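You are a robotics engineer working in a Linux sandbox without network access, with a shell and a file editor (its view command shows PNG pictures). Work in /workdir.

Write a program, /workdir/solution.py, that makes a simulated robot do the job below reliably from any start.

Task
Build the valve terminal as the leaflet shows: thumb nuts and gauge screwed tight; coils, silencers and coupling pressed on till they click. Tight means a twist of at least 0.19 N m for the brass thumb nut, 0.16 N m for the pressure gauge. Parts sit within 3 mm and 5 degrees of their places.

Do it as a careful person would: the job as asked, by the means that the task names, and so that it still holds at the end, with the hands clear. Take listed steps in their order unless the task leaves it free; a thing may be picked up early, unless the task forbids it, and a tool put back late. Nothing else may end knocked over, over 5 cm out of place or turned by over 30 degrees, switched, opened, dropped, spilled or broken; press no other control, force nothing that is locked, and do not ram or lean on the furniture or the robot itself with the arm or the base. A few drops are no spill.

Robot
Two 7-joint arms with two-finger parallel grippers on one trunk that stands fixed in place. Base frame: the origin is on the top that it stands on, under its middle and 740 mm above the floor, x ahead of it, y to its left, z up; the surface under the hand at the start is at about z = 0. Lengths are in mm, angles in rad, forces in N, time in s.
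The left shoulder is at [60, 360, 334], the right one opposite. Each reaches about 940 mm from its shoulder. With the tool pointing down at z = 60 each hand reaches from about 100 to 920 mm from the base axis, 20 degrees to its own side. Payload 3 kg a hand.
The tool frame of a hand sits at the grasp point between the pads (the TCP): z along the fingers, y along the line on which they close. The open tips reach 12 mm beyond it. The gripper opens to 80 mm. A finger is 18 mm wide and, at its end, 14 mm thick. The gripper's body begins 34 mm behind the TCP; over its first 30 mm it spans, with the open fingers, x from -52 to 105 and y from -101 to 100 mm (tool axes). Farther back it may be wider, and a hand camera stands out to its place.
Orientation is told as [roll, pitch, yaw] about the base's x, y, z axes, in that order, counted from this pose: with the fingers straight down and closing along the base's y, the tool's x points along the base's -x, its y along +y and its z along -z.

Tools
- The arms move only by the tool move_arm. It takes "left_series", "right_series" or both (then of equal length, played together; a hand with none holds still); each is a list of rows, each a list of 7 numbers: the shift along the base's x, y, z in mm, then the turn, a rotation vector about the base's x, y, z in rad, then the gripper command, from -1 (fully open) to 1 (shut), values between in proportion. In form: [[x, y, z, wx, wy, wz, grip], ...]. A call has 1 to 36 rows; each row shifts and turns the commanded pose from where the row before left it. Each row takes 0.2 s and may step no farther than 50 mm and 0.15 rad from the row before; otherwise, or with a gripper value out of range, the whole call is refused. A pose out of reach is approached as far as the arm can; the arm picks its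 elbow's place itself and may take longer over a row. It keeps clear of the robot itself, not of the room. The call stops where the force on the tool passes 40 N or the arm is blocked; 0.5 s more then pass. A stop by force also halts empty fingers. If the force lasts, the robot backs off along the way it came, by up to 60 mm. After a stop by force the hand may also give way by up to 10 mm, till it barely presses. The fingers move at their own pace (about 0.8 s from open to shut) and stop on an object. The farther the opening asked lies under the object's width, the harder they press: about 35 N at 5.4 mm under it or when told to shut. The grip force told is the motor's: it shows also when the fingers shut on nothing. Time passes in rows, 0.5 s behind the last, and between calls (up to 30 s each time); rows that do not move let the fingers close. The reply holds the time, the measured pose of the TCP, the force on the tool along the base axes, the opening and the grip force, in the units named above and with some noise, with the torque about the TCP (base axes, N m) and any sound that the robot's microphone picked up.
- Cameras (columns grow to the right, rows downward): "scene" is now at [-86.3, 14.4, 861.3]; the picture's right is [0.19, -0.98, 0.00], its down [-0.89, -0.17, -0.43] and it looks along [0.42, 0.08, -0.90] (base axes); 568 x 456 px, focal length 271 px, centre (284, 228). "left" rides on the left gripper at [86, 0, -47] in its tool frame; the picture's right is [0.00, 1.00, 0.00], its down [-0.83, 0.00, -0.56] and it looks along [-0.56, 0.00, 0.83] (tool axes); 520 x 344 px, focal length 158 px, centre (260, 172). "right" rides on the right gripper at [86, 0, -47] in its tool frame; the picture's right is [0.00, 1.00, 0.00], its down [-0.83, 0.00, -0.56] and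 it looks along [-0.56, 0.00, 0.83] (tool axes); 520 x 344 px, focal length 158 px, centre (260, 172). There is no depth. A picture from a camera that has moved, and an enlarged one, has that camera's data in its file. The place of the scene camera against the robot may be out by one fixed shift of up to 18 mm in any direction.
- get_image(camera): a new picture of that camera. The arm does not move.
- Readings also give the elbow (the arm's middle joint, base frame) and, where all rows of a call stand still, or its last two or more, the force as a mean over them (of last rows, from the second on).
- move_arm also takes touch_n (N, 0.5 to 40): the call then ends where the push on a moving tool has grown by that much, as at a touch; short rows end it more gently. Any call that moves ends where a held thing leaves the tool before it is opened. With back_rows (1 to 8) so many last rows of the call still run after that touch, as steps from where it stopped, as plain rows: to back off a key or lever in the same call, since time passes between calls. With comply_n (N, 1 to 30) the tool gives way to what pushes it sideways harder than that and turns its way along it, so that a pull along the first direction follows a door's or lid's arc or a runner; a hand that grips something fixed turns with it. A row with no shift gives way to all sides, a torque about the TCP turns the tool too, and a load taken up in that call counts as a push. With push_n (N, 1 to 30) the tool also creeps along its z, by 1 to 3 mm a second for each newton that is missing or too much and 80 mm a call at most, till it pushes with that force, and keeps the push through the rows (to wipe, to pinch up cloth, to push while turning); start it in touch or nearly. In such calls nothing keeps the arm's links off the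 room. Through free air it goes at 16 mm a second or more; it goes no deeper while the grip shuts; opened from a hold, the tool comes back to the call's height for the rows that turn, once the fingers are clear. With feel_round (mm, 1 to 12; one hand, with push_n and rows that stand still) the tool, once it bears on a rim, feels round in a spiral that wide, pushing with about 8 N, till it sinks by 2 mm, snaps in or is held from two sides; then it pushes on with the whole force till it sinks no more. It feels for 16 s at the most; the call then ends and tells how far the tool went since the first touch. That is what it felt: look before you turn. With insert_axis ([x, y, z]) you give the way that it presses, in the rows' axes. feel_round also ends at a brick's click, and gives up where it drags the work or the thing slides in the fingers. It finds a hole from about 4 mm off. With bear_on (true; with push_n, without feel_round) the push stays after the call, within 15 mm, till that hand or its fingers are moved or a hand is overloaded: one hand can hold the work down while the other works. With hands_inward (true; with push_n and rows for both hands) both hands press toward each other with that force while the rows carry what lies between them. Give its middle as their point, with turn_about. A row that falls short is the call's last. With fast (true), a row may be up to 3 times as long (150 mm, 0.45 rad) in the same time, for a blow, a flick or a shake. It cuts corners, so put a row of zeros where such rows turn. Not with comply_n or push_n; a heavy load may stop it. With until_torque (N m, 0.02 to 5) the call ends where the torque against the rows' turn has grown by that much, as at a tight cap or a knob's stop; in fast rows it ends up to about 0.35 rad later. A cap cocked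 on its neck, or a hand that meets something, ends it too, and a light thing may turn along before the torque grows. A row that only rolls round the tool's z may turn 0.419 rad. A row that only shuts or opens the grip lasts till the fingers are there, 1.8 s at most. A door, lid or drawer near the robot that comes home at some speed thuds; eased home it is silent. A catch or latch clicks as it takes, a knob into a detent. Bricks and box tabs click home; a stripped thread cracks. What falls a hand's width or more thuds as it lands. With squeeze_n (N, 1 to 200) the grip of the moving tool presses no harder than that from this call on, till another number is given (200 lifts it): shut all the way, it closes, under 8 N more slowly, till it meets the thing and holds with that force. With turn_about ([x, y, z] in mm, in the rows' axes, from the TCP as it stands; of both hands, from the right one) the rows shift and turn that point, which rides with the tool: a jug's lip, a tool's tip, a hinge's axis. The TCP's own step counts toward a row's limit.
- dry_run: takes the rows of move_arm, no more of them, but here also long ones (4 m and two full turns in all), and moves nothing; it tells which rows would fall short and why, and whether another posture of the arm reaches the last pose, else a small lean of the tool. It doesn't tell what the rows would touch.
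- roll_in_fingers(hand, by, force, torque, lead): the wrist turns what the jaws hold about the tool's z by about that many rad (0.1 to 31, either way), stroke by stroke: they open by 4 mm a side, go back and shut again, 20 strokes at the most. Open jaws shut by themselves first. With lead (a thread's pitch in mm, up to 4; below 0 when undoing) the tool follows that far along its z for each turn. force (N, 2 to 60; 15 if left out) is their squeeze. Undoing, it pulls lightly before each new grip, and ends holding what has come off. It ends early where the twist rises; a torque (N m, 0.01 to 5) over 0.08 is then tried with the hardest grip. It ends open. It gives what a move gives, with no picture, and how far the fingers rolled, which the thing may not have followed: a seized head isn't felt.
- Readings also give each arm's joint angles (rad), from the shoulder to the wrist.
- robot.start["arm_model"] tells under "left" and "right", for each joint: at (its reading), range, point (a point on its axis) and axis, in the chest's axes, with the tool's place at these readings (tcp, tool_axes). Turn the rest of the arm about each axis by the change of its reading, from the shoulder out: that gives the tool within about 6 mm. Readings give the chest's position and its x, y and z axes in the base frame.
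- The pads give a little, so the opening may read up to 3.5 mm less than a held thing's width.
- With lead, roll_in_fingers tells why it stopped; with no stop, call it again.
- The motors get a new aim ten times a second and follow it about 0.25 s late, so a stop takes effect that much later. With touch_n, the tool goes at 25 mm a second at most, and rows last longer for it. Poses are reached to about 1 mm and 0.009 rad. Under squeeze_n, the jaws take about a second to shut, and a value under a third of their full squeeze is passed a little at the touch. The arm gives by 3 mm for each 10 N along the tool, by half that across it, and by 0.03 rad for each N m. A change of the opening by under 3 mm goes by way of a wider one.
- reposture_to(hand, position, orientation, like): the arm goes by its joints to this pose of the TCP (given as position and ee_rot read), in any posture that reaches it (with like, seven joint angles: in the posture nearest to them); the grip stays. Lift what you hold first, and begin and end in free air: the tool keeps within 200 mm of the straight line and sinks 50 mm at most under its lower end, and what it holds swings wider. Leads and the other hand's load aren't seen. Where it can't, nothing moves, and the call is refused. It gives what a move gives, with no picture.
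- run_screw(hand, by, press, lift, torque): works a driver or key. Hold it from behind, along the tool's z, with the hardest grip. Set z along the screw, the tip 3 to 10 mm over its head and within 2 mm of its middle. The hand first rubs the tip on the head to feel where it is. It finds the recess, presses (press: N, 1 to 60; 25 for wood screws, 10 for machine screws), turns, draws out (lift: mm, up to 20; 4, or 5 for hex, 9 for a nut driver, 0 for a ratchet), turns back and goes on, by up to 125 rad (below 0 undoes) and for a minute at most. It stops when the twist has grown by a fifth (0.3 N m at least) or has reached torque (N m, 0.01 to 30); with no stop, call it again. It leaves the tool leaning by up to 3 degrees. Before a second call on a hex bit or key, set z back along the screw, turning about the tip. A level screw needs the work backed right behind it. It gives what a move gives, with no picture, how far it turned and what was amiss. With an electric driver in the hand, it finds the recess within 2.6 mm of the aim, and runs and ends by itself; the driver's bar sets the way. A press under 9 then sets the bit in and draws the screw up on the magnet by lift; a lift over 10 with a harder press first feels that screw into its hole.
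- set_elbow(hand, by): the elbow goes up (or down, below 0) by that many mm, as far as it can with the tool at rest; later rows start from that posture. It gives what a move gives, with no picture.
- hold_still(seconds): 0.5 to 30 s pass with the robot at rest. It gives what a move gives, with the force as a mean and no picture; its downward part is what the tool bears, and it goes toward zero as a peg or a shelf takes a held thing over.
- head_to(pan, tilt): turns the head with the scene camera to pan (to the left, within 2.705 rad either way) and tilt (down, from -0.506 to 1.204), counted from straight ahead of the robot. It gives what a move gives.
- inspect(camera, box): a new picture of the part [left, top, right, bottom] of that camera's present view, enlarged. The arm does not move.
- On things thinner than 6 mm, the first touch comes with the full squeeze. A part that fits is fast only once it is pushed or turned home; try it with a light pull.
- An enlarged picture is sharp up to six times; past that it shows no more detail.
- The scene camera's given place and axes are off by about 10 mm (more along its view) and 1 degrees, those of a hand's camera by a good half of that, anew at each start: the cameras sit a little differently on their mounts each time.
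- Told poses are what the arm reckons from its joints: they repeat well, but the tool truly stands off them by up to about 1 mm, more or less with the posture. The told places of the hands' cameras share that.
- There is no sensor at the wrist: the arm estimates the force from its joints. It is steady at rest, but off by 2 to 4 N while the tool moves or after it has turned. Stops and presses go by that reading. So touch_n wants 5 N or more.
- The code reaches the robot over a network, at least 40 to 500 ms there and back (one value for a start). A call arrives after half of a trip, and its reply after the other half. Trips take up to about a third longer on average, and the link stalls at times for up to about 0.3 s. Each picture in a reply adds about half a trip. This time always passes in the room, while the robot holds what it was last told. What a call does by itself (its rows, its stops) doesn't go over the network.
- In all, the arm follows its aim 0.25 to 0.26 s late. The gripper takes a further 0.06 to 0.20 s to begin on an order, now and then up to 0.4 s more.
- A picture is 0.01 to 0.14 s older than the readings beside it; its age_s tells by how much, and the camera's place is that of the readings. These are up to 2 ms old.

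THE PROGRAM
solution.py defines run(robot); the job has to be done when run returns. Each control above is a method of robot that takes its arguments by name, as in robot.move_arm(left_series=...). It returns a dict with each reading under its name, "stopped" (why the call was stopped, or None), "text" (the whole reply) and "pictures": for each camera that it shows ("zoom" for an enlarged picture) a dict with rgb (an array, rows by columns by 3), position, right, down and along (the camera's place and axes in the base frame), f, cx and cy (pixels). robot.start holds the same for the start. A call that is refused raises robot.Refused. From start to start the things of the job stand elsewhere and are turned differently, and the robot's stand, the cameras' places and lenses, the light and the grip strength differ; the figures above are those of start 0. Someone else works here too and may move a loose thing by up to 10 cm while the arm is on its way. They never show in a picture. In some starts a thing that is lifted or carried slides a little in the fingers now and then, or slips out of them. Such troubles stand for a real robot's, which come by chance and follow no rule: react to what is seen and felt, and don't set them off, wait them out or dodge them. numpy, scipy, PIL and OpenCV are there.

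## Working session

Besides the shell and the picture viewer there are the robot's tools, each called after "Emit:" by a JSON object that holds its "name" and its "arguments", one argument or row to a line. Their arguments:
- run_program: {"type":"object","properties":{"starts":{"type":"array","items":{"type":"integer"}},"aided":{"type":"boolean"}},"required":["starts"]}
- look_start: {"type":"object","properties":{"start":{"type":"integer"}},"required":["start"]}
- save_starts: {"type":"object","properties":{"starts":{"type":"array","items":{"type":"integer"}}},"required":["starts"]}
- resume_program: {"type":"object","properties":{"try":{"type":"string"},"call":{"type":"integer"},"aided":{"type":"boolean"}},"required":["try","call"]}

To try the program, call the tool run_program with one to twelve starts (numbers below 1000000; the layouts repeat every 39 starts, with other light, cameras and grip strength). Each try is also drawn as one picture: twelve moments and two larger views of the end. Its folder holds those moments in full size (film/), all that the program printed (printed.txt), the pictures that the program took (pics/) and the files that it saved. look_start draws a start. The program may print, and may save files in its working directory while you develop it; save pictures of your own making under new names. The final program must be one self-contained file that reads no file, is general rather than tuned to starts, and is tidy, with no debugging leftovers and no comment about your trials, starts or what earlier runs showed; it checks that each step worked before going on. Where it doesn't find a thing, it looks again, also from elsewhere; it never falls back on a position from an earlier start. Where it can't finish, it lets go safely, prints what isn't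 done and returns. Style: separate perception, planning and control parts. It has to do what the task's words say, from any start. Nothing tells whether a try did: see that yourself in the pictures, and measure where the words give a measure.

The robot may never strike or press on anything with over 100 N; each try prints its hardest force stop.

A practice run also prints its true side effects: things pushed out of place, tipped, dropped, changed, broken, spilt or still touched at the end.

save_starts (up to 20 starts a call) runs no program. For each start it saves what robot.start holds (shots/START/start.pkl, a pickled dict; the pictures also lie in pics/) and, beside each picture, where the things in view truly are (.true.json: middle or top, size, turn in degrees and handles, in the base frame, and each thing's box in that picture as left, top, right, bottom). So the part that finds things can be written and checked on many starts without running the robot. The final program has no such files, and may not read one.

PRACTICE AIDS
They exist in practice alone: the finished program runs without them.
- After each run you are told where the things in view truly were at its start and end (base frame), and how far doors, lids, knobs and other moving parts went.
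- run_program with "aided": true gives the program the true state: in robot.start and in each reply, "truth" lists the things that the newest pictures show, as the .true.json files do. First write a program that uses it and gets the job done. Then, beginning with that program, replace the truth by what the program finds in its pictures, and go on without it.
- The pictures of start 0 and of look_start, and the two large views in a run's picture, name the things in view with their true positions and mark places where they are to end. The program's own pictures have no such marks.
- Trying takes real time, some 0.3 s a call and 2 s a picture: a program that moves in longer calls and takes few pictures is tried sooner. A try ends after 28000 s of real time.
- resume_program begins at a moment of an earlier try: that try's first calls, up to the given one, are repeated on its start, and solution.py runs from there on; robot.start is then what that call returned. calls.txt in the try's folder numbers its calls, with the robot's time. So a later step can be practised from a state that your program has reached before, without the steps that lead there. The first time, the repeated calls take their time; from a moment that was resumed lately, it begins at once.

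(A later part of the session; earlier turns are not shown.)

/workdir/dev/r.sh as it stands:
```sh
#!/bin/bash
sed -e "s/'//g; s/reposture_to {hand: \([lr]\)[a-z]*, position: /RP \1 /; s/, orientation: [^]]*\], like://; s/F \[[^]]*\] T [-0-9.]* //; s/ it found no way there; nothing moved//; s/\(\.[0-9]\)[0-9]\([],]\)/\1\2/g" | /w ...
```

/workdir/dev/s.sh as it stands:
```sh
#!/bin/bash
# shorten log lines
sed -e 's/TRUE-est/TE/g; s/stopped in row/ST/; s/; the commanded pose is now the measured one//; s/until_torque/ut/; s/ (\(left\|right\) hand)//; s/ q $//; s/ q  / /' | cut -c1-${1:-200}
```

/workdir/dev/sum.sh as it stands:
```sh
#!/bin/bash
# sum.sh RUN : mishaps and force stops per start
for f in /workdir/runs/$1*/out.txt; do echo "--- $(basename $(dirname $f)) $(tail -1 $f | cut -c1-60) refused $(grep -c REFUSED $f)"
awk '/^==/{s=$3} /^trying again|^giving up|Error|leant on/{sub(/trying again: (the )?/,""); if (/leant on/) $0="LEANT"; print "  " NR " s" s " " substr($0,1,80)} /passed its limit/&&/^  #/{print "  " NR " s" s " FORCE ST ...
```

Emit:
{"name": "run_program", "arguments": {
  "starts": [39,56,55,58,88,82,93,40,41,42,46,48],
  "aided": true
}}

```text
start 39: the program ran to its end; ended at 1613 s after 886 calls; force stops 3, the hardest at 40 N; side effects: none; picture: runs/028_start39/film.png
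truly, at the start (base frame, mm): seal plate middle [280.0, 303.0, 12.0], turned -83.0 degrees; solenoid valve middle [216.0, 9.0, 26.0], turned -21.0 degrees; seal plate middle [274.0, 363.0, 12.0], turned -96.0 degrees; solenoid valve middle [423.0, 148.0, 26.0], turned 143.0 degrees; seal plate middle [277.0, 408.0, 12.0], turned -88.0 degrees; blanking block middle [547.0, 404.0, 14.0], turned -99.0 degrees; seal plate middle [284.0, 463.0, 12.0], turned -87.0 degrees; solenoid valve middle [398.0, 501.0, 26.0], turned -82.0 degrees; clamp bar middle [555.0, -171.0, 4.0], turned 27.0 degrees; brass thumb nut middle [461.0, 31.0, 8.0], turned -10.0 degrees; brass thumb nut middle [379.0, -118.0, 8.0], turned 164.0 degrees; valve coil middle [467.0, 251.0, 14.0], turned -45.0 degrees; valve coil middle [190.0, 92.0, 14.0], turned 84.0 degrees; valve coil middle [398.0, 354.0, 14.0], turned -144.0 degrees; pressure gauge middle [150.0, -127.0, 17.0], turned 122.0 degrees; silencer middle [95.0, -226.0, 23.0], turned 143.0 degrees
truly, at the end (base frame, mm): seal plate middle [355.0, 166.0, 30.0], turned 90.0 degrees; solenoid valve middle [355.0, 166.0, 57.0], turned -91.0 degrees; seal plate middle [355.0, 122.0, 30.0], turned -90.0 degrees; solenoid valve middle [355.0, 34.0, 57.0], turned -91.0 degrees; seal plate middle [355.0, 78.0, 30.0], turned -90.0 degrees; blanking block middle [355.0, 78.0, 46.0], turned 90.0 degrees; seal plate middle [355.0, 34.0, 30.0], turned 90.0 degrees; solenoid valve middle [355.0, 122.0, 57.0], turned -90.0 degrees; clamp bar middle [339.0, 99.0, 64.0], turned -90.0 degrees; brass thumb nut middle [339.0, 208.0, 75.0], turned -157.0 degrees; brass thumb nut middle [339.0, -8.0, 75.0], turned -174.0 degrees; valve coil middle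 [369.0, 122.0, 74.0], turned -90.0 degrees; valve coil middle [369.0, 166.0, 74.0], turned 10.0 degrees; valve coil middle [369.0, 34.0, 74.0], turned -144.0 degrees; pressure gauge middle [287.0, 70.0, 38.0], turned 109.0 degrees; silencer middle [287.0, 10.0, 39.0], turned -112.0 degrees

start 56: the program ran to its end; ended at 822 s after 450 calls; force stops 1, the hardest at 40 N; side effects: none; picture: runs/028_start56/film.png
truly, at the start (base frame, mm): seal plate middle [280.0, 154.0, 12.0], turned -85.0 degrees; solenoid valve middle [200.0, -39.0, 26.0], turned -18.0 degrees; seal plate middle [285.0, 210.0, 12.0], turned -91.0 degrees; solenoid valve middle [456.0, 278.0, 26.0], turned -135.0 degrees; seal plate middle [276.0, 276.0, 12.0], turned -91.0 degrees; blanking block middle [191.0, 351.0, 14.0], turned 170.0 degrees; seal plate middle [280.0, 316.0, 12.0], turned -90.0 degrees; solenoid valve middle [431.0, 2.0, 26.0], turned 0.0 degrees; clamp bar middle [296.0, -491.0, 4.0], turned -167.0 degrees; brass thumb nut middle [450.0, -299.0, 8.0], turned -91.0 degrees; brass thumb nut middle [145.0, -153.0, 8.0], turned -167.0 degrees; valve coil middle [385.0, 403.0, 14.0], turned -138.0 degrees; valve coil middle [381.0, 222.0, 14.0], turned -85.0 degrees; valve coil middle [156.0, 143.0, 14.0], turned -61.0 degrees; pressure gauge middle [369.0, -286.0, 17.0], turned -144.0 degrees; silencer middle [506.0, -304.0, 23.0], turned 165.0 degrees
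truly, at the end (base frame, mm): solenoid valve middle [456.0, 278.0, 26.0], turned -135.0 degrees; blanking block middle [156.0, 310.0, 12.0], turned -32.0 degrees; solenoid valve middle [355.0, 16.0, 58.0], turned -90.0 degrees; clamp bar middle [296.0, -491.0, 4.0], turned -167.0 degrees; brass thumb nut middle [450.0, -299.0, 8.0], turned -91.0 degrees; brass thumb nut middle [145.0, -153.0, 8.0], turned -167.0 degrees; valve coil middle [385.0, 403.0, 14.0], turned -138.0 degrees; valve coil middle [381.0, 222.0, 14.0], turned -85.0 degrees; valve coil middle [156.0, 143.0, 14.0], turned -61.0 degrees; pressure gauge middle [369.0, -286.0, 17.0], turned -144.0 degrees; silencer middle [506.0, -304.0, 23.0], turned 165.0 degrees; hose coupling middle [594.0, -321.0, 17.0], turned -55.0 degrees; cylinder cap middle [355.0, 465.0, 7.0], turned -90.0 degrees; cylinder cap middle [280.0, 465.0, 7.0], turned -90.0 degrees; cylinder cap middle [430.0, 465.0, 7.0], turned -90.0 degrees; piston spring middle [355.0, 535.0, 6.0], turned -90.0 degrees
^^^
  File "solution.py", line 1736, in swing
    self.follow(tools)
    ~~~~~~~~~~~^^^^^^^
  File "solution.py", line 1643, in follow
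    reply = self.play(chunk, **options)
  File "solution.py", line 1634, in play
    reply = self.read(self.robot.move_arm(**{self.side + "_series": self.rows(tools, openings)}, **options))
                      ~~~~~~~~~~~~~~~~~~~^^^^^^^^^^^^^^^^^^^^^^^^^^^^^^^^^^^^^^^^^^^^^^^^^^^^^^^^^^^^^^^^^^
  File "solution.py", line 2218, in g
    if s.t > s.limit: raise SystemError('dev limit')
                      ^^^^^^^^^^^^^^^^^^^^^^^^^^^^^^
SystemError: dev limit

start 55: the program ran to its end; ended at 1052 s after 489 calls; force stops 1, the hardest at 40 N; side effects: none; picture: runs/028_start55/film.png
truly, at the start (base frame, mm): seal plate middle [224.0, 154.0, 12.0], turned -88.0 degrees; solenoid valve middle [385.0, -41.0, 26.0], turned 77.0 degrees; seal plate middle [229.0, 212.0, 12.0], turned -82.0 degrees; solenoid valve middle [100.0, -4.0, 26.0], turned -79.0 degrees; seal plate middle [232.0, 271.0, 12.0], turned -94.0 degrees; blanking block middle [-6.0, 157.0, 14.0], turned -65.0 degrees; seal plate middle [223.0, 315.0, 12.0], turned -94.0 degrees; solenoid valve middle [325.0, 166.0, 26.0], turned 128.0 degrees; clamp bar middle [367.0, -365.0, 4.0], turned 144.0 degrees; brass thumb nut middle [394.0, -149.0, 8.0], turned -174.0 degrees; brass thumb nut middle [78.0, -207.0, 8.0], turned 84.0 degrees; valve coil middle [459.0, 232.0, 14.0], turned 168.0 degrees; valve coil middle [42.0, 215.0, 14.0], turned 13.0 degrees; valve coil middle [117.0, 75.0, 14.0], turned -153.0 degrees; silencer middle [197.0, -130.0, 23.0], turned -116.0 degrees; silencer middle [393.0, -225.0, 23.0], turned 166.0 degrees
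truly, at the end (base frame, mm): seal plate middle [305.0, -28.0, 30.0], turned -90.0 degrees; solenoid valve middle [385.0, -41.0, 26.0], turned 77.0 degrees; seal plate middle [305.0, 16.0, 30.0], turned 90.0 degrees; solenoid valve middle [100.0, -4.0, 26.0], turned -79.0 degrees; seal plate middle [305.0, -72.0, 30.0], turned 90.0 degrees; blanking block middle [-6.0, 157.0, 14.0], turned -65.0 degrees; seal plate middle [261.0, 269.0, 2.0], turned -168.0 degrees; solenoid valve middle [564.0, -489.0, 26.0], turned 90.0 degrees; clamp bar middle [367.0, -365.0, 4.0], turned 144.0 degrees; brass thumb nut middle [394.0, -149.0, 8.0], turned -174.0 degrees; brass thumb nut middle [78.0, -207.0, 8.0], turned 84.0 degrees; valve coil middle [459.0, 232.0, 14.0], turned 168.0 degrees; valve coil middle [42.0, 215.0, 14.0], turned 13.0 degrees; valve coil middle [117.0, 75.0, 14.0], turned -153.0 degrees; silencer middle [197.0, -130.0, 23.0], turned -116.0 degrees; silencer middle [393.0, -225.0, 23.0], turned 166.0 degrees
^^^
  File "solution.py", line 1736, in swing
    self.follow(tools)
    ~~~~~~~~~~~^^^^^^^
  File "solution.py", line 1643, in follow
    reply = self.play(chunk, **options)
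  File "solution.py", line 1634, in play
    reply = self.read(self.robot.move_arm(**{self.side + "_series": self.rows(tools, openings)}, **options))
                      ~~~~~~~~~~~~~~~~~~~^^^^^^^^^^^^^^^^^^^^^^^^^^^^^^^^^^^^^^^^^^^^^^^^^^^^^^^^^^^^^^^^^^
  File "solution.py", line 2218, in g
    if s.t > s.limit: raise SystemError('dev limit')
                      ^^^^^^^^^^^^^^^^^^^^^^^^^^^^^^
SystemError: dev limit

start 58: the program ran to its end; ended at 1618 s after 859 calls; force stops 3, the hardest at 40 N; side effects: none; picture: runs/028_start58/film.png
truly, at the start (base frame, mm): seal plate middle [280.0, -202.0, 12.0], turned -90.0 degrees; solenoid valve middle [52.0, -151.0, 26.0], turned 153.0 degrees; seal plate middle [283.0, -150.0, 12.0], turned -91.0 degrees; solenoid valve middle [428.0, -198.0, 26.0], turned 25.0 degrees; seal plate middle [282.0, -80.0, 12.0], turned -89.0 degrees; blanking block middle [545.0, -64.0, 14.0], turned 109.0 degrees; seal plate middle [280.0, -34.0, 12.0], turned -90.0 degrees; solenoid valve middle [476.0, -310.0, 26.0], turned 96.0 degrees; clamp bar middle [475.0, -529.0, 4.0], turned -109.0 degrees; brass thumb nut middle [219.0, -424.0, 8.0], turned 130.0 degrees; brass thumb nut middle [384.0, -681.0, 8.0], turned -127.0 degrees; valve coil middle [443.0, -50.0, 14.0], turned 56.0 degrees; valve coil middle [418.0, -311.0, 14.0], turned -95.0 degrees; valve coil middle [453.0, -378.0, 14.0], turned 93.0 degrees; pressure gauge middle [204.0, -572.0, 17.0], turned -62.0 degrees; silencer middle [251.0, -316.0, 23.0], turned 163.0 degrees
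truly, at the end (base frame, mm): solenoid valve middle [355.0, -378.0, 58.0], turned -89.0 degrees; solenoid valve middle [355.0, -334.0, 58.0], turned -90.0 degrees; blanking block middle [355.0, -422.0, 46.0], turned -90.0 degrees; solenoid valve middle [355.0, -466.0, 57.0], turned -90.0 degrees; clamp bar middle [339.0, -400.0, 64.0], turned -90.0 degrees; brass thumb nut middle [339.0, -292.0, 75.0], turned 144.0 degrees; brass thumb nut middle [339.0, -508.0, 75.0], turned -129.0 degrees; valve coil middle [369.0, -334.0, 74.0], turned 101.0 degrees; valve coil middle [369.0, -378.0, 74.0], turned 92.0 degrees; valve coil middle [369.0, -466.0, 74.0], turned -73.0 degrees; pressure gauge middle [287.0, -430.0, 38.0], turned 71.0 degrees; silencer middle [287.0, -310.0, 39.0], turned 177.0 degrees; silencer middle [287.0, -490.0, 39.0], turned 14.0 degrees; hose coupling middle [287.0, -370.0, 33.0], turned 131.0 degrees

start 88: the program ran to its end; ended at 1335 s after 762 calls; force stops 0; side effects: none; picture: runs/028_start88/film.png
truly, at the start (base frame, mm): seal plate middle [285.0, -103.0, 12.0], turned -88.0 degrees; solenoid valve middle [89.0, -128.0, 26.0], turned -142.0 degrees; seal plate middle [281.0, -50.0, 12.0], turned -103.0 degrees; solenoid valve middle [206.0, 0.0, 26.0], turned -29.0 degrees; seal plate middle [286.0, 19.0, 12.0], turned -97.0 degrees; blanking block middle [386.0, -111.0, 14.0], turned -117.0 degrees; seal plate middle [280.0, 66.0, 12.0], turned -90.0 degrees; solenoid valve middle [408.0, 0.0, 26.0], turned -59.0 degrees; brass thumb nut middle [446.0, -530.0, 8.0], turned 131.0 degrees; brass thumb nut middle [525.0, -571.0, 8.0], turned -48.0 degrees; valve coil middle [441.0, -281.0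, 14.0], turned -113.0 degrees; valve coil middle [433.0, -334.0, 14.0], turned -17.0 degrees; valve coil middle [175.0, 61.0, 14.0], turned 73.0 degrees; pressure gauge middle [226.0, -651.0, 17.0], turned -26.0 degrees; silencer middle [492.0, -513.0, 23.0], turned -66.0 degrees; silencer middle [183.0, -275.0, 23.0], turned -123.0 degrees
truly, at the end (base frame, mm): solenoid valve middle [355.0, -278.0, 57.0], turned -90.0 degrees; solenoid valve middle [355.0, -234.0, 57.0], turned -90.0 degrees; seal plate middle [355.0, -366.0, 30.0], turned 90.0 degrees; blanking block middle [355.0, -322.0, 46.0], turned -90.0 degrees; solenoid valve middle [355.0, -366.0, 57.0], turned -90.0 degrees; clamp bar middle [339.0, -300.0, 64.0], turned 90.0 degrees; brass thumb nut middle [339.0, -408.0, 75.0], turned -91.0 degrees; brass thumb nut middle [339.0, -192.0, 75.0], turned -135.0 degrees; valve coil middle [369.0, -234.0, 74.0], turned -52.0 degrees; valve coil middle [369.0, -366.0, 74.0], turned -33.0 degrees; valve coil middle [369.0, -278.0, 74.0], turned 164.0 degrees; pressure gauge middle [287.0, -330.0, 38.0], turned 149.0 degrees; silencer middle [287.0, -210.0, 39.0], turned 107.0 degrees; silencer middle [287.0, -390.0, 39.0], turned -48.0 degrees; hose coupling middle [287.0, -270.0, 33.0], turned 115.0 degrees

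start 82: the program ran to its end; ended at 1141 s after 565 calls; force stops 0; side effects: none; picture: runs/028_start82/film.png
truly, at the start (base frame, mm): seal plate middle [235.0, 102.0, 12.0], turned -91.0 degrees; solenoid valve middle [497.0, 207.0, 26.0], turned 179.0 degrees; seal plate middle [229.0, 146.0, 12.0], turned -93.0 degrees; solenoid valve middle [337.0, 269.0, 26.0], turned -52.0 degrees; seal plate middle [225.0, 215.0, 12.0], turned -88.0 degrees; blanking block middle [318.0, 135.0, 14.0], turned -87.0 degrees; seal plate middle [230.0, 266.0, 12.0], turned -90.0 degrees; solenoid valve middle [390.0, 86.0, 26.0], turned -175.0 degrees; clamp bar middle [404.0, -295.0, 4.0], turned -94.0 degrees; brass thumb nut middle [42.0, -241.0, 8.0], turned -73.0 degrees; brass thumb nut middle [382.0, -120.0, 8.0], turned -122.0 degrees; valve coil middle [369.0, 3.0, 14.0], turned -121.0 degrees; valve coil middle [114.0, 62.0, 14.0], turned -169.0 degrees; valve coil middle [454.0, -200.0, 14.0], turned -163.0 degrees; pressure gauge middle [331.0, -299.0, 17.0], turned -59.0 degrees; silencer middle [192.0, 19.0, 23.0], turned 121.0 degrees
truly, at the end (base frame, mm): solenoid valve middle [305.0, -78.0, 58.0], turned -90.0 degrees; solenoid valve middle [305.0, -166.0, 58.0], turned -90.0 degrees; blanking block middle [305.0, -122.0, 46.0], turned -90.0 degrees; solenoid valve middle [305.0, -34.0, 58.0], turned -90.0 degrees; clamp bar middle [289.0, -99.0, 64.0], turned 90.0 degrees; brass thumb nut middle [42.0, -241.0, 8.0], turned -73.0 degrees; brass thumb nut middle [289.0, 8.0, 76.0], turned 55.0 degrees; valve coil middle [369.0, 3.0, 14.0], turned -121.0 degrees; valve coil middle [114.0, 62.0, 14.0], turned -169.0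 degrees; valve coil middle [454.0, -200.0, 14.0], turned -163.0 degrees; pressure gauge middle [331.0, -299.0, 17.0], turned -59.0 degrees; silencer middle [274.0, -338.0, 23.0], turned -46.0 degrees; hose coupling middle [417.0, -481.0, 17.0], turned 96.0 degrees; valve leaflet middle [605.0, -117.0, 133.0], turned -91.0 degrees
^^^
  File "solution.py", line 1736, in swing
    self.follow(tools)
    ~~~~~~~~~~~^^^^^^^
  File "solution.py", line 1643, in follow
    reply = self.play(chunk, **options)
  File "solution.py", line 1634, in play
    reply = self.read(self.robot.move_arm(**{self.side + "_series": self.rows(tools, openings)}, **options))
                      ~~~~~~~~~~~~~~~~~~~^^^^^^^^^^^^^^^^^^^^^^^^^^^^^^^^^^^^^^^^^^^^^^^^^^^^^^^^^^^^^^^^^^
  File "solution.py", line 2218, in g
    if s.t > s.limit: raise SystemError('dev limit')
                      ^^^^^^^^^^^^^^^^^^^^^^^^^^^^^^
SystemError: dev limit

start 93: the program ran to its end; ended at 1602 s after 939 calls; force stops 0; side effects: none; picture: runs/028_start93/film.png
truly, at the start (base frame, mm): seal plate middle [179.0, 42.0, 12.0], turned -104.0 degrees; solenoid valve middle [293.0, 41.0, 26.0], turned -79.0 degrees; seal plate middle [178.0, 102.0, 12.0], turned -81.0 degrees; solenoid valve middle [378.0, -99.0, 26.0], turned -18.0 degrees; seal plate middle [188.0, 171.0, 12.0], turned -88.0 degrees; blanking block middle [37.0, 189.0, 14.0], turned 38.0 degrees; seal plate middle [180.0, 216.0, 12.0], turned -90.0 degrees; solenoid valve middle [368.0, 299.0, 26.0], turned -71.0 degrees; clamp bar middle [450.0, -387.0, 4.0], turned 172.0 degrees; brass thumb nut middle [141.0, -135.0, 8.0], turned -156.0 degrees; brass thumb nut middle [233.0, -330.0, 8.0], turned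 135.0 degrees; valve coil middle [357.0, -10.0, 14.0], turned 85.0 degrees; valve coil middle [370.0, -197.0, 14.0], turned 89.0 degrees; valve coil middle [332.0, 107.0, 14.0], turned -97.0 degrees; pressure gauge middle [220.0, -556.0, 17.0], turned 120.0 degrees; silencer middle [278.0, -450.0, 23.0], turned -143.0 degrees
truly, at the end (base frame, mm): solenoid valve middle [255.0, -128.0, 57.0], turned -90.0 degrees; solenoid valve middle [255.0, -84.0, 58.0], turned -90.0 degrees; blanking block middle [255.0, -172.0, 46.0], turned 90.0 degrees; solenoid valve middle [255.0, -216.0, 57.0], turned -90.0 degrees; clamp bar middle [239.0, -150.0, 64.0], turned -90.0 degrees; brass thumb nut middle [239.0, -42.0, 75.0], turned 94.0 degrees; brass thumb nut middle [239.0, -258.0, 75.0], turned -167.0 degrees; valve coil middle [269.0, -84.0, 74.0], turned 101.0 degrees; valve coil middle [269.0, -216.0, 74.0], turned 105.0 degrees; valve coil middle [269.0, -128.0, 74.0], turned -52.0 degrees; pressure gauge middle [187.0, -180.0, 38.0], turned 23.0 degrees; silencer middle [187.0, -240.0, 39.0], turned 45.0 degrees; silencer middle [187.0, -60.0, 39.0], turned -140.0 degrees; hose coupling middle [187.0, -120.0, 33.0], turned -125.0 degrees

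start 40: the program ran to its end; ended at 875 s after 496 calls; force stops 2, the hardest at 40 N; side effects: vt valve1 is still touched; picture: runs/028_start40/film.png
truly, at the start (base frame, mm): seal plate middle [287.0, 193.0, 12.0], turned -85.0 degrees; solenoid valve middle [234.0, 100.0, 26.0], turned -147.0 degrees; seal plate middle [280.0, 254.0, 12.0], turned -90.0 degrees; solenoid valve middle [410.0, 174.0, 26.0], turned 129.0 degrees; seal plate middle [277.0, 309.0, 12.0], turned -87.0 degrees; blanking block middle [510.0, 205.0, 14.0], turned 27.0 degrees; seal plate middle [280.0, 366.0, 12.0], turned -90.0 degrees; solenoid valve middle [412.0, 294.0, 26.0], turned -149.0 degrees; clamp bar middle [341.0, -162.0, 4.0], turned 180.0 degrees; brass thumb nut middle [160.0, -222.0, 8.0], turned -6.0 degrees; brass thumb nut middle [423.0, -230.0, 8.0], turned -15.0 degrees; valve coil middle [449.0, 53.0, 14.0], turned -123.0 degrees; valve coil middle [487.0, -61.0, 14.0], turned -156.0 degrees; valve coil middle [406.0, 372.0, 14.0], turned 97.0 degrees; pressure gauge middle [382.0, -290.0, 17.0], turned 161.0 degrees; silencer middle [480.0, -123.0, 23.0], turned -117.0 degrees
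truly, at the end (base frame, mm): seal plate middle [355.0, 66.0, 30.0], turned 90.0 degrees; solenoid valve middle [469.0, -3.0, 26.0], turned -90.0 degrees; solenoid valve middle [412.0, 174.0, 26.0], turned 130.0 degrees; seal plate middle [355.0, -22.0, 30.0], turned 90.0 degrees; blanking block middle [510.0, 205.0, 14.0], turned 27.0 degrees; solenoid valve middle [355.0, 66.0, 58.0], turned -90.0 degrees; clamp bar middle [341.0, -162.0, 4.0], turned 180.0 degrees; brass thumb nut middle [160.0, -222.0, 8.0], turned -6.0 degrees; valve coil middle [449.0, 53.0, 14.0], turned -123.0 degrees; valve coil middle [487.0, -61.0, 14.0], turned -156.0 degrees; valve coil middle [406.0, 372.0, 14.0], turned 97.0 degrees; silencer middle [480.0, -123.0, 23.0], turned -117.0 degrees; hose coupling middle [180.0, -24.0, 17.0], turned -179.0 degrees; valve leaflet middle [622.0, -55.0, 133.0], turned -90.0 degrees; cylinder cap middle [430.0, 515.0, 7.0], turned -90.0 degrees; cylinder cap middle [355.0, 515.0, 7.0], turned -90.0 degrees
", line 1692, in take
    self.grip(0)
    ~~~~~~~~~^^^
  File "solution.py", line 1685, in grip
    if not self.play([self.aim])["stopped"]:
           ~~~~~~~~~^^^^^^^^^^^^
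  File "solution.py", line 1634, in play
    reply = self.read(self.robot.move_arm(**{self.side + "_series": self.rows(tools, openings)}, **options))
                      ~~~~~~~~~~~~~~~~~~~^^^^^^^^^^^^^^^^^^^^^^^^^^^^^^^^^^^^^^^^^^^^^^^^^^^^^^^^^^^^^^^^^^
  File "solution.py", line 2218, in g
    if s.t > s.limit: raise SystemError('dev limit')
                      ^^^^^^^^^^^^^^^^^^^^^^^^^^^^^^
SystemError: dev limit

start 41: the program ran to its end; ended at 1417 s after 724 calls; force stops 2, the hardest at 40 N; side effects: none; picture: runs/028_start41/film.png
truly, at the start (base frame, mm): seal plate middle [280.0, 198.0, 12.0], turned -90.0 degrees; solenoid valve middle [368.0, 211.0, 26.0], turned 25.0 degrees; seal plate middle [280.0, 260.0, 12.0], turned -84.0 degrees; solenoid valve middle [559.0, 295.0, 26.0], turned 149.0 degrees; seal plate middle [276.0, 317.0, 12.0], turned -91.0 degrees; blanking block middle [538.0, 183.0, 14.0], turned 168.0 degrees; seal plate middle [275.0, 360.0, 12.0], turned -87.0 degrees; solenoid valve middle [401.0, 436.0, 26.0], turned 11.0 degrees; clamp bar middle [174.0, -146.0, 4.0], turned -100.0 degrees; brass thumb nut middle [390.0, -204.0, 8.0], turned -140.0 degrees; brass thumb nut middle [438.0, 75.0, 8.0], turned 157.0 degrees; valve coil middle [217.0, 206.0, 14.0], turned 83.0 degrees; valve coil middle [462.0, 217.0, 14.0], turned -156.0 degrees; valve coil middle [457.0, 353.0, 14.0], turned -29.0 degrees; pressure gauge middle [221.0, -160.0, 17.0], turned 72.0 degrees; silencer middle [303.0, -311.0, 23.0], turned -36.0 degrees
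truly, at the end (base frame, mm): seal plate middle [355.0, -66.0, 30.0], turned -90.0 degrees; solenoid valve middle [355.0, 66.0, 57.0], turned -90.0 degrees; solenoid valve middle [355.0, -66.0, 57.0], turned -90.0 degrees; blanking block middle [355.0, -22.0, 46.0], turned 90.0 degrees; seal plate middle [355.0, -22.0, 30.0], turned 89.0 degrees; solenoid valve middle [355.0, 22.0, 57.0], turned -90.0 degrees; clamp bar middle [339.0, -1.0, 64.0], turned -90.0 degrees; brass thumb nut middle [339.0, 108.0, 75.0], turned 85.0 degrees; brass thumb nut middle [339.0, -108.0, 75.0], turned -114.0 degrees; valve coil middle [369.0, -66.0, 74.0], turned 39.0 degrees; valve coil middle [369.0, 66.0, 74.0], turned 144.0 degrees; valve coil middle [369.0, 22.0, 74.0], turned -73.0 degrees; pressure gauge middle [287.0, -30.0, 39.0], turned 176.0 degrees; silencer middle [287.0, -90.0, 39.0], turned 15.0 degrees; silencer middle [287.0, 90.0, 39.0], turned 50.0 degrees; hose coupling middle [287.0, 30.0, 33.0], turned 16.0 degrees

start 42: the program ran to its end; ended at 1108 s after 690 calls; force stops 2, the hardest at 40 N; side effects: none; picture: runs/028_start42/film.png
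truly, at the start (base frame, mm): seal plate middle [276.0, 94.0, 12.0], turned -94.0 degrees; solenoid valve middle [249.0, 331.0, 26.0], turned 75.0 degrees; seal plate middle [275.0, 157.0, 12.0], turned -86.0 degrees; solenoid valve middle [189.0, 201.0, 26.0], turned 71.0 degrees; seal plate middle [281.0, 216.0, 12.0], turned -80.0 degrees; blanking block middle [497.0, 328.0, 14.0], turned 34.0 degrees; seal plate middle [275.0, 265.0, 12.0], turned -93.0 degrees; solenoid valve middle [413.0, 206.0, 26.0], turned 177.0 degrees; clamp bar middle [498.0, 35.0, 4.0], turned -97.0 degrees; brass thumb nut middle [444.0, -507.0, 8.0], turned -170.0 degrees; brass thumb nut middle [378.0, -321.0, 8.0], turned -84.0 degrees; valve coil middle [485.0, -164.0, 14.0], turned -63.0 degrees; valve coil middle [180.0, -35.0, 14.0], turned -132.0 degrees; valve coil middle [408.0, 96.0, 14.0], turned -10.0 degrees; pressure gauge middle [170.0, -98.0, 17.0], turned 105.0 degrees; silencer middle [483.0, -215.0, 23.0], turned 45.0 degrees
truly, at the end (base frame, mm): solenoid valve middle [355.0, -166.0, 57.0], turned -90.0 degrees; solenoid valve middle [355.0, -78.0, 57.0], turned -90.0 degrees; seal plate middle [355.0, -166.0, 30.0], turned -90.0 degrees; blanking block middle [355.0, -122.0, 46.0], turned -90.0 degrees; seal plate middle [355.0, -122.0, 30.0], turned 90.0 degrees; solenoid valve middle [355.0, -34.0, 57.0], turned -90.0 degrees; clamp bar middle [339.0, -101.0, 64.0], turned -90.0 degrees; brass thumb nut middle [339.0, -208.0, 75.0], turned -62.0 degrees; brass thumb nut middle [339.0, 8.0, 75.0], turned -177.0 degrees; valve coil middle [369.0, -166.0, 74.0], turned -18.0 degrees; valve coil middle [369.0, -34.0, 74.0], turned -56.0 degrees; valve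 coil middle [369.0, -78.0, 74.0], turned -62.0 degrees; pressure gauge middle [287.0, -130.0, 38.0], turned 167.0 degrees; silencer middle [287.0, -10.0, 39.0], turned 90.0 degrees; silencer middle [287.0, -190.0, 39.0], turned 59.0 degrees; hose coupling middle [287.0, -70.0, 33.0], turned -86.0 degrees

start 46: the program ran to its end; ended at 1136 s after 686 calls; force stops 0; side effects: none; picture: runs/028_start46/film.png
truly, at the start (base frame, mm): seal plate middle [278.0, 205.0, 12.0], turned -81.0 degrees; solenoid valve middle [103.0, 39.0, 26.0], turned -34.0 degrees; seal plate middle [287.0, 266.0, 12.0], turned -87.0 degrees; solenoid valve middle [445.0, 22.0, 26.0], turned -77.0 degrees; seal plate middle [280.0, 310.0, 12.0], turned -90.0 degrees; blanking block middle [86.0, 168.0, 14.0], turned -167.0 degrees; seal plate middle [278.0, 359.0, 12.0], turned -88.0 degrees; solenoid valve middle [427.0, 417.0, 26.0], turned -43.0 degrees; clamp bar middle [316.0, -411.0, 4.0], turned 85.0 degrees; brass thumb nut middle [435.0, -168.0, 8.0], turned 163.0 degrees; brass thumb nut middle [437.0, -114.0, 8.0], turned 138.0 degrees; valve coil middle [343.0, 419.0, 14.0], turned -136.0 degrees; valve coil middle [160.0, -25.0, 14.0], turned 85.0 degrees; valve coil middle [530.0, 240.0, 14.0], turned -167.0 degrees; pressure gauge middle [424.0, -246.0, 17.0], turned -81.0 degrees; silencer middle [506.0, -16.0, 23.0], turned -103.0 degrees
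truly, at the end (base frame, mm): solenoid valve middle [355.0, 22.0, 58.0], turned -90.0 degrees; solenoid valve middle [355.0, 66.0, 58.0], turned -90.0 degrees; blanking block middle [355.0, -22.0, 46.0], turned -90.0 degrees; seal plate middle [355.0, -66.0, 30.0], turned -90.0 degrees; solenoid valve middle [355.0, -66.0, 57.0], turned -90.0 degrees; clamp bar middle [339.0, 0.0, 64.0], turned -90.0 degrees; brass thumb nut middle [339.0, 108.0, 75.0], turned 130.0 degrees; brass thumb nut middle [339.0, -108.0, 75.0], turned 88.0 degrees; valve coil middle [369.0, -66.0, 74.0], turned 165.0 degrees; valve coil middle [369.0, 66.0, 74.0], turned 55.0 degrees; valve coil middle [369.0, 22.0, 74.0], turned 163.0 degrees; pressure gauge middle [287.0, -30.0, 38.0], turned -37.0 degrees; silencer middle [287.0, 90.0, 39.0], turned -74.0 degrees; silencer middle [287.0, -90.0, 39.0], turned -146.0 degrees; hose coupling middle [287.0, 30.0, 33.0], turned 154.0 degrees

start 48: the program ran to its end; ended at 1334 s after 729 calls; force stops 0; side effects: none; picture: runs/028_start48/film.png
truly, at the start (base frame, mm): seal plate middle [284.0, 250.0, 12.0], turned -97.0 degrees; solenoid valve middle [182.0, 68.0, 26.0], turned 161.0 degrees; seal plate middle [280.0, 310.0, 12.0], turned -75.0 degrees; solenoid valve middle [449.0, 412.0, 26.0], turned 95.0 degrees; seal plate middle [280.0, 360.0, 12.0], turned -90.0 degrees; blanking block middle [204.0, 302.0, 14.0], turned 36.0 degrees; seal plate middle [280.0, 416.0, 12.0], turned -90.0 degrees; solenoid valve middle [194.0, 186.0, 26.0], turned -99.0 degrees; clamp bar middle [390.0, -258.0, 4.0], turned -72.0 degrees; brass thumb nut middle [455.0, 226.0, 8.0], turned 42.0 degrees; brass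 thumb nut middle [169.0, -271.0, 8.0], turned -135.0 degrees; valve coil middle [384.0, 463.0, 14.0], turned -128.0 degrees; valve coil middle [239.0, 495.0, 14.0], turned 61.0 degrees; valve coil middle [424.0, 348.0, 14.0], turned -82.0 degrees; pressure gauge middle [123.0, -67.0, 17.0], turned -15.0 degrees; silencer middle [422.0, -87.0, 9.0], turned 91.0 degrees
truly, at the end (base frame, mm): seal plate middle [355.0, 116.0, 30.0], turned 89.0 degrees; solenoid valve middle [355.0, 116.0, 57.0], turned -90.0 degrees; seal plate middle [355.0, -16.0, 30.0], turned -90.0 degrees; solenoid valve middle [355.0, -16.0, 57.0], turned -90.0 degrees; seal plate middle [355.0, 72.0, 30.0], turned -90.0 degrees; blanking block middle [355.0, 28.0, 46.0], turned 90.0 degrees; seal plate middle [355.0, 28.0, 30.0], turned 90.0 degrees; solenoid valve middle [355.0, 72.0, 57.0], turned -90.0 degrees; clamp bar middle [340.0, 50.0, 64.0], turned -90.0 degrees; brass thumb nut middle [339.0, 158.0, 75.0], turned -30.0 degrees; brass thumb nut middle [339.0, -58.0, 75.0], turned -129.0 degrees; valve coil middle [369.0, 72.0, 74.0], turned 173.0 degrees; valve coil middle [369.0, -16.0, 74.0], turned 134.0 degrees; valve coil middle [369.0, 116.0, 74.0], turned -80.0 degrees; pressure gauge middle [287.0, 20.0, 38.0], turned 42.0 degrees; silencer middle [287.0, -40.0, 39.0], turned -167.0 degrees
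```

```bash
cd /workdir; dev/sum.sh 028 9
```

```text
--- 028_start39 END t1613 real 2408 cpu 276 refused 0
  111 s0 fingers closed to 60.5 mm instead of 56 mm
  135 s0 fingers closed to 60.2 mm instead of 56 mm
  297 s1 FORCE STOP
  339 s2 FORCE STOP
  380 s3 FORCE STOP
  495 s7 fingers closed to 59.1 mm instead of 56 mm
  616 s7 fingers closed to 60.2 mm instead of 56 mm
  644 s7 fingers closed to 59.8 mm instead of 56 mm
--- 028_start40 END t875 real 1387 cpu 251 refused 0
  110 s0 right arm was stopped: stopped in row 11 (right hand): the force on the tool cha
  221 s1 FORCE STOP
  252 s2 FORCE STOP
  434 s5 fingers closed to 60.5 mm instead of 56 mm
  686 s5     if s.t > s.limit: raise SystemError('dev limit')
  688 s5 SystemError: dev limit
--- 028_start41 END t1417 real 1944 cpu 91 refused 1
  119 s0 FORCE STOP
  538 s11 thumb nut stays 4.1 mm over its seat
  569 s11 thumb nut stays 2.9 mm over its seat
--- 028_start42 END t1108 real 1691 cpu 78 refused 0
  183 s1 FORCE STOP
  245 s3 FORCE STOP
--- 028_start46 END t1136 real 1800 cpu 138 refused 0
  424 s8 clamp bar is not where it was seen
--- 028_start48 END t1334 real 1937 cpu 133 refused 2
  867 s17 silencer is not where it was seen
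--- 028_start55 END t1052 real 1497 cpu 295 refused 1
  167 s2 fingers closed to 58.8 mm instead of 56 mm
  191 s2 fingers closed to 59.1 mm instead of 56 mm
  215 s2 fingers closed to 59.6 mm instead of 56 mm
  239 s2 fingers closed to 59.4 mm instead of 56 mm
  264 s2 fingers closed to 59.1 mm instead of 56 mm
  369 s2 FORCE STOP
  390 s3 fingers closed to 0.0 mm instead of 56 mm
  682 s3     if s.t > s.limit: raise SystemError('dev limit')
  684 s3 SystemError: dev limit
--- 028_start56 END t822 real 1244 cpu 232 refused 0
  147 s1 FORCE STOP
  298 s6 left arm was stopped: stopped in row 1 (left hand): the held thing left the tool
  641 s6     if s.t > s.limit: raise SystemError('dev limit')
  643 s6 SystemError: dev limit
--- 028_start58 END t1618 real 2433 cpu 217 refused 4
  150 s0 right arm finds no way to [ 249. -316.  143.]
  233 s1 FORCE STOP
  268 s2 FORCE STOP
  928 s15 right arm finds no way to [ 286. -430.  114.]
--- 028_start82 END t1141 real 1749 cpu 299 refused 0
  106 s0 thumb nut is not where it was seen
  792 s10     if s.t > s.limit: raise SystemError('dev limit')
  794 s10 SystemError: dev limit
--- 028_start88 END t1335 real 1950 cpu 179 refused 4
  544 s11 right arm finds no way to [ 338. -408.  114.]
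--- 028_start93 END t1602 real 2401 cpu 238 refused 2
  336 s6 left arm finds no way to [ 39. 188. 119.]
  439 s7 right arm was stopped: stopped in row 5 (right hand): the held thing left the to
  637 s11 left arm finds no way to [ 239. -259.  114.]
```

```bash
cd /workdir; sed -n '92,215p' runs/028_start39/out.txt | grep -v "inspect\|dry ok\|reposture" | dev/r.sh 200 | head -48
```

```text
plan: seal plate of 1: right cost 15.9 valve(422.1,147.9,-0.0 y-125.9 t0.0 m0.79) [422.1,147.9,22.0 h-10 l0] w56 o88.88631797162714 c0.0 cpu5.2
  #81 t130  {right: 1} [421.9, 148.0, 124.0] [-0.002, 0.0, -0.175] o 80.1
take_stock: nut(461.4,29.5,0.0 y-176.5 t0.0 m0.99) valve(423.1,146.9,-0.0 y-127.2 t0.0 m0.88) coil(467.4,249.4,-0.0 y-174.4 t0.0 m0.92) cpu0.7
plan: seal plate of 1: right cost 14.1 valve(423.1,146.9,-0.0 y-127.2 t0.0 m0.88) [423.1,146.9,22.0 h-11 l0] w56 o88.88631797162714 c0.1 cpu3.3
  #83 t136  {right: 3} [422.7, 147.6, 71.0] [-0.002, 0.0, -0.201] o 80.1
fit[fetch]: valve(423.1,146.9,-0.0 y-127.2 t0.0 m0.88) -> valve(422.8,146.8,-0.0 y-127.2 t0.0 m0.98)  TE [0.2 1.2 0.5] y143.0 t0
fit[fetch]: valve(422.8,146.8,-0.0 y-127.2 t0.0 m0.98) -> valve(423.0,146.8,-0.1 y-127.2 t0.0 m0.94)  TE [0.  1.2 0.6] y143.0 t0
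  #85 t137  {right: 1} [422.5, 147.4, 70.9] [-0.002, 0.0, -0.201] o 80.1
  #86 t140  {right: 13, touch_n: 8} [423.0, 147.3, 21.1] [-0.002, 0.0, -0.201] o 80.1 q [1.0, 0.7, -0.0, 1.9, 0.0, 0.5, 1.1]
  #87 t141  {right: 1, touch_n: 8} [423.0, 147.3, 21.4] [-0.002, 0.0, -0.201] o 80.1
  #88 t143  {right: 1} [423.0, 147.2, 21.4] [-0.002, 0.0, -0.201] o 60.5
trying again: the fingers closed to 60.5 mm instead of 56 mm
  #89 t144  {right: 1} [423.0, 147.2, 21.3] [-0.002, 0.0, -0.201] o 68.2
  #90 t146  {right: 7} [422.5, 147.5, 113.6] [-0.002, 0.0, -0.201] o 68.2
  #92 t148  {right: 2} [402.4, 147.6, 149.3] [0.0, -0.002, 0.004] o 80.1
take_stock: nut(461.0,29.5,0.0 y-176.5 t0.0 m0.98) coil(467.2,249.5,-0.0 y178.4 t0.0 m0.92) valve(422.8,146.5,-0.0 y-127.3 t0.0 m0.82) coil(399.1,352.0,-0.0 y50.6 t0.0 m0.97) plate(280.8,302.0,10.0 y-
plan: seal plate of 1: right cost 15.5 valve(422.8,146.5,-0.0 y-127.3 t0.0 m0.82) [422.8,146.5,22.0 h169 l0] w56 o88.88631797162714 c0.2 cpu4.8
  #98 t162  {right: 21} [423.1, 146.8, 123.4] [0.002, 0.004, 2.941] o 80.1 q [0.5, 0.6, 0.5, 1.9, -0.4, 0.7, -1.7]
take_stock: coil(467.2,248.3,-0.0 y-177.0 t0.0 m0.87) valve(422.9,145.6,-0.0 y-127.3 t0.0 m0.91) 
plan: seal plate of 1: right cost 15.2 valve(422.9,145.6,-0.0 y-127.3 t0.0 m0.91) [422.9,145.6,22.0 h169 l0] w56 o88.88631797162714 c0.1 cpu4.9
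  #100 t169  {right: 3} [423.2, 146.1, 70.5] [0.002, 0.004, 2.941] o 80.1
fit[fetch]: valve(422.9,145.6,-0.0 y-127.3 t0.0 m0.91) -> valve(423.2,145.9,-0.1 y-127.4 t0.0 m0.96)  TE [-0.2  2.1  0.6] y143.0 t0
fit[fetch]: valve(423.2,145.9,-0.1 y-127.4 t0.0 m0.96) -> valve(423.1,145.8,-0.1 y-127.2 t0.0 m0.94)  TE [-0.1  2.2  0.6] y143.0 t0
  #102 t170  {right: 1} [423.1, 146.0, 70.6] [0.002, 0.004, 2.941] o 80.1
  #103 t174  {right: 13, touch_n: 8} [422.9, 146.1, 21.2] [0.002, 0.004, 2.941] o 80.1 q [0.5, 0.8, 0.4, 1.9, -0.5, 0.6, -1.7]
  #104 t174  {right: 1, touch_n: 8} [423.1, 146.1, 21.5] [0.002, 0.004, 2.941] o 80.1
  #105 t176  {right: 1} [423.1, 146.1, 22.2] [0.002, 0.005, 2.941] o 60.2
trying again: the fingers closed to 60.2 mm instead of 56 mm
  #106 t178  {right: 1} [423.1, 146.1, 22.1] [0.002, 0.005, 2.941] o 68.2
  #107 t180  {right: 7} [422.6, 146.2, 113.5] [0.0, 0.005, 2.939] o 68.2
  #109 t181  {right: 2} [442.4, 146.4, 149.4] [0.0, 0.005, 3.138] o 80.1
take_stock: nut(460.8,29.4,0.0 y-174.6 t0.0 m1.00) coil(399.5,351.7,-0.0 y44.5 t0.0 m0.95) valve(422.8,144.8,-0.1 y-127.3 t0.0 m0.86) coil(467.5,248.7,-0.0 y-172.4 t0.0 m0.83) plate(275.2,361.9,10.0 y
plan: seal plate of 1: left cost 15.9 valve(422.8,144.8,-0.1 y-127.3 t0.0 m0.86) [422.8,144.8,21.9 h-12 l0] w56 o88.88631797162714 c0.1 cpu4.5
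  #124 t216  {left: 1} [423.1, 145.4, 124.7] [-0.005, 0.0, -0.199] o 80.1
take_stock: nut(461.7,31.6,0.0 y-174.7 t0.0 m1.00) valve(423.1,146.9,-0.1 y-127.0 t0.0 m0.77) cpu1.5
plan: seal plate of 1: left cost 14.6 valve(423.1,146.9,-0.1 y-127.0 t0.0 m0.77) [423.1,146.9,21.9 h-11 l0] w56 o88.88631797162714 c0.0 cpu4.0
  #126 t223  {left: 3} [423.4, 146.7, 71.0] [-0.005, 0.0, -0.199] o 80.1
fit[fetch]: valve(423.1,146.9,-0.1 y-127.0 t0.0 m0.77) -> valve(423.0,146.8,-0.1 y-127.1 t0.1 m0.97)  TE [0.  0.3 0.6] y143.0 t0
fit[fetch]: valve(423.0,146.8,-0.1 y-127.1 t0.1 m0.97) -> valve(423.1,146.8,-0.1 y-127.1 t0.1 m0.87)  TE [-0.   0.2  0.6] y143.0 t0
  #128 t225  {left: 1} [423.2, 147.0, 71.0] [-0.005, -0.002, -0.199] o 80.1
  #129 t228  {left: 13, touch_n: 8} [422.8, 146.6, 22.0] [-0.005, 0.0, -0.199] o 80.1 q [0.5, 0.4, 0.0, 2.6, -0.1, 0.1, 0.4]
  #130 t230  {left: 1} [422.9, 146.7, 22.2] [-0.005, -0.002, -0.201] o 60.2
trying again: the fingers closed to 60.2 mm instead of 56 mm
  #131 t231  {left: 1} [422.9, 146.7, 22.1] [-0.005, -0.002, -0.201] o 68.2
  #132 t233  {left: 7} [422.8, 147.5, 114.0] [-0.007, 0.0, -0.199] o 68.2
  #134 t234  {left: 2} [402.5, 147.2, 150.5] [-0.007, -0.005, 0.005] o 80.1
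take_stock: nut(461.2,31.3,-0.0 y-176.1 t0.0 m0.99) coil(398.6,354.3,-0.0 y50.4 t0.0 m0.93) plate(280.1,303.6,10.0 y-172.7 t0.0 m0.89) coil(467.0,251.1,-0.0 y176.7 t0.0 m0.86) valve(422.4,145.7,-0.1 y
plan: seal plate of 1: left cost 15.6 valve(422.4,145.7,-0.1 y-127.3 t0.1 m0.90) [422.4,145.7,21.9 h168 l0] w56 o88.88631797162714 c0.3 cpu3.7
```

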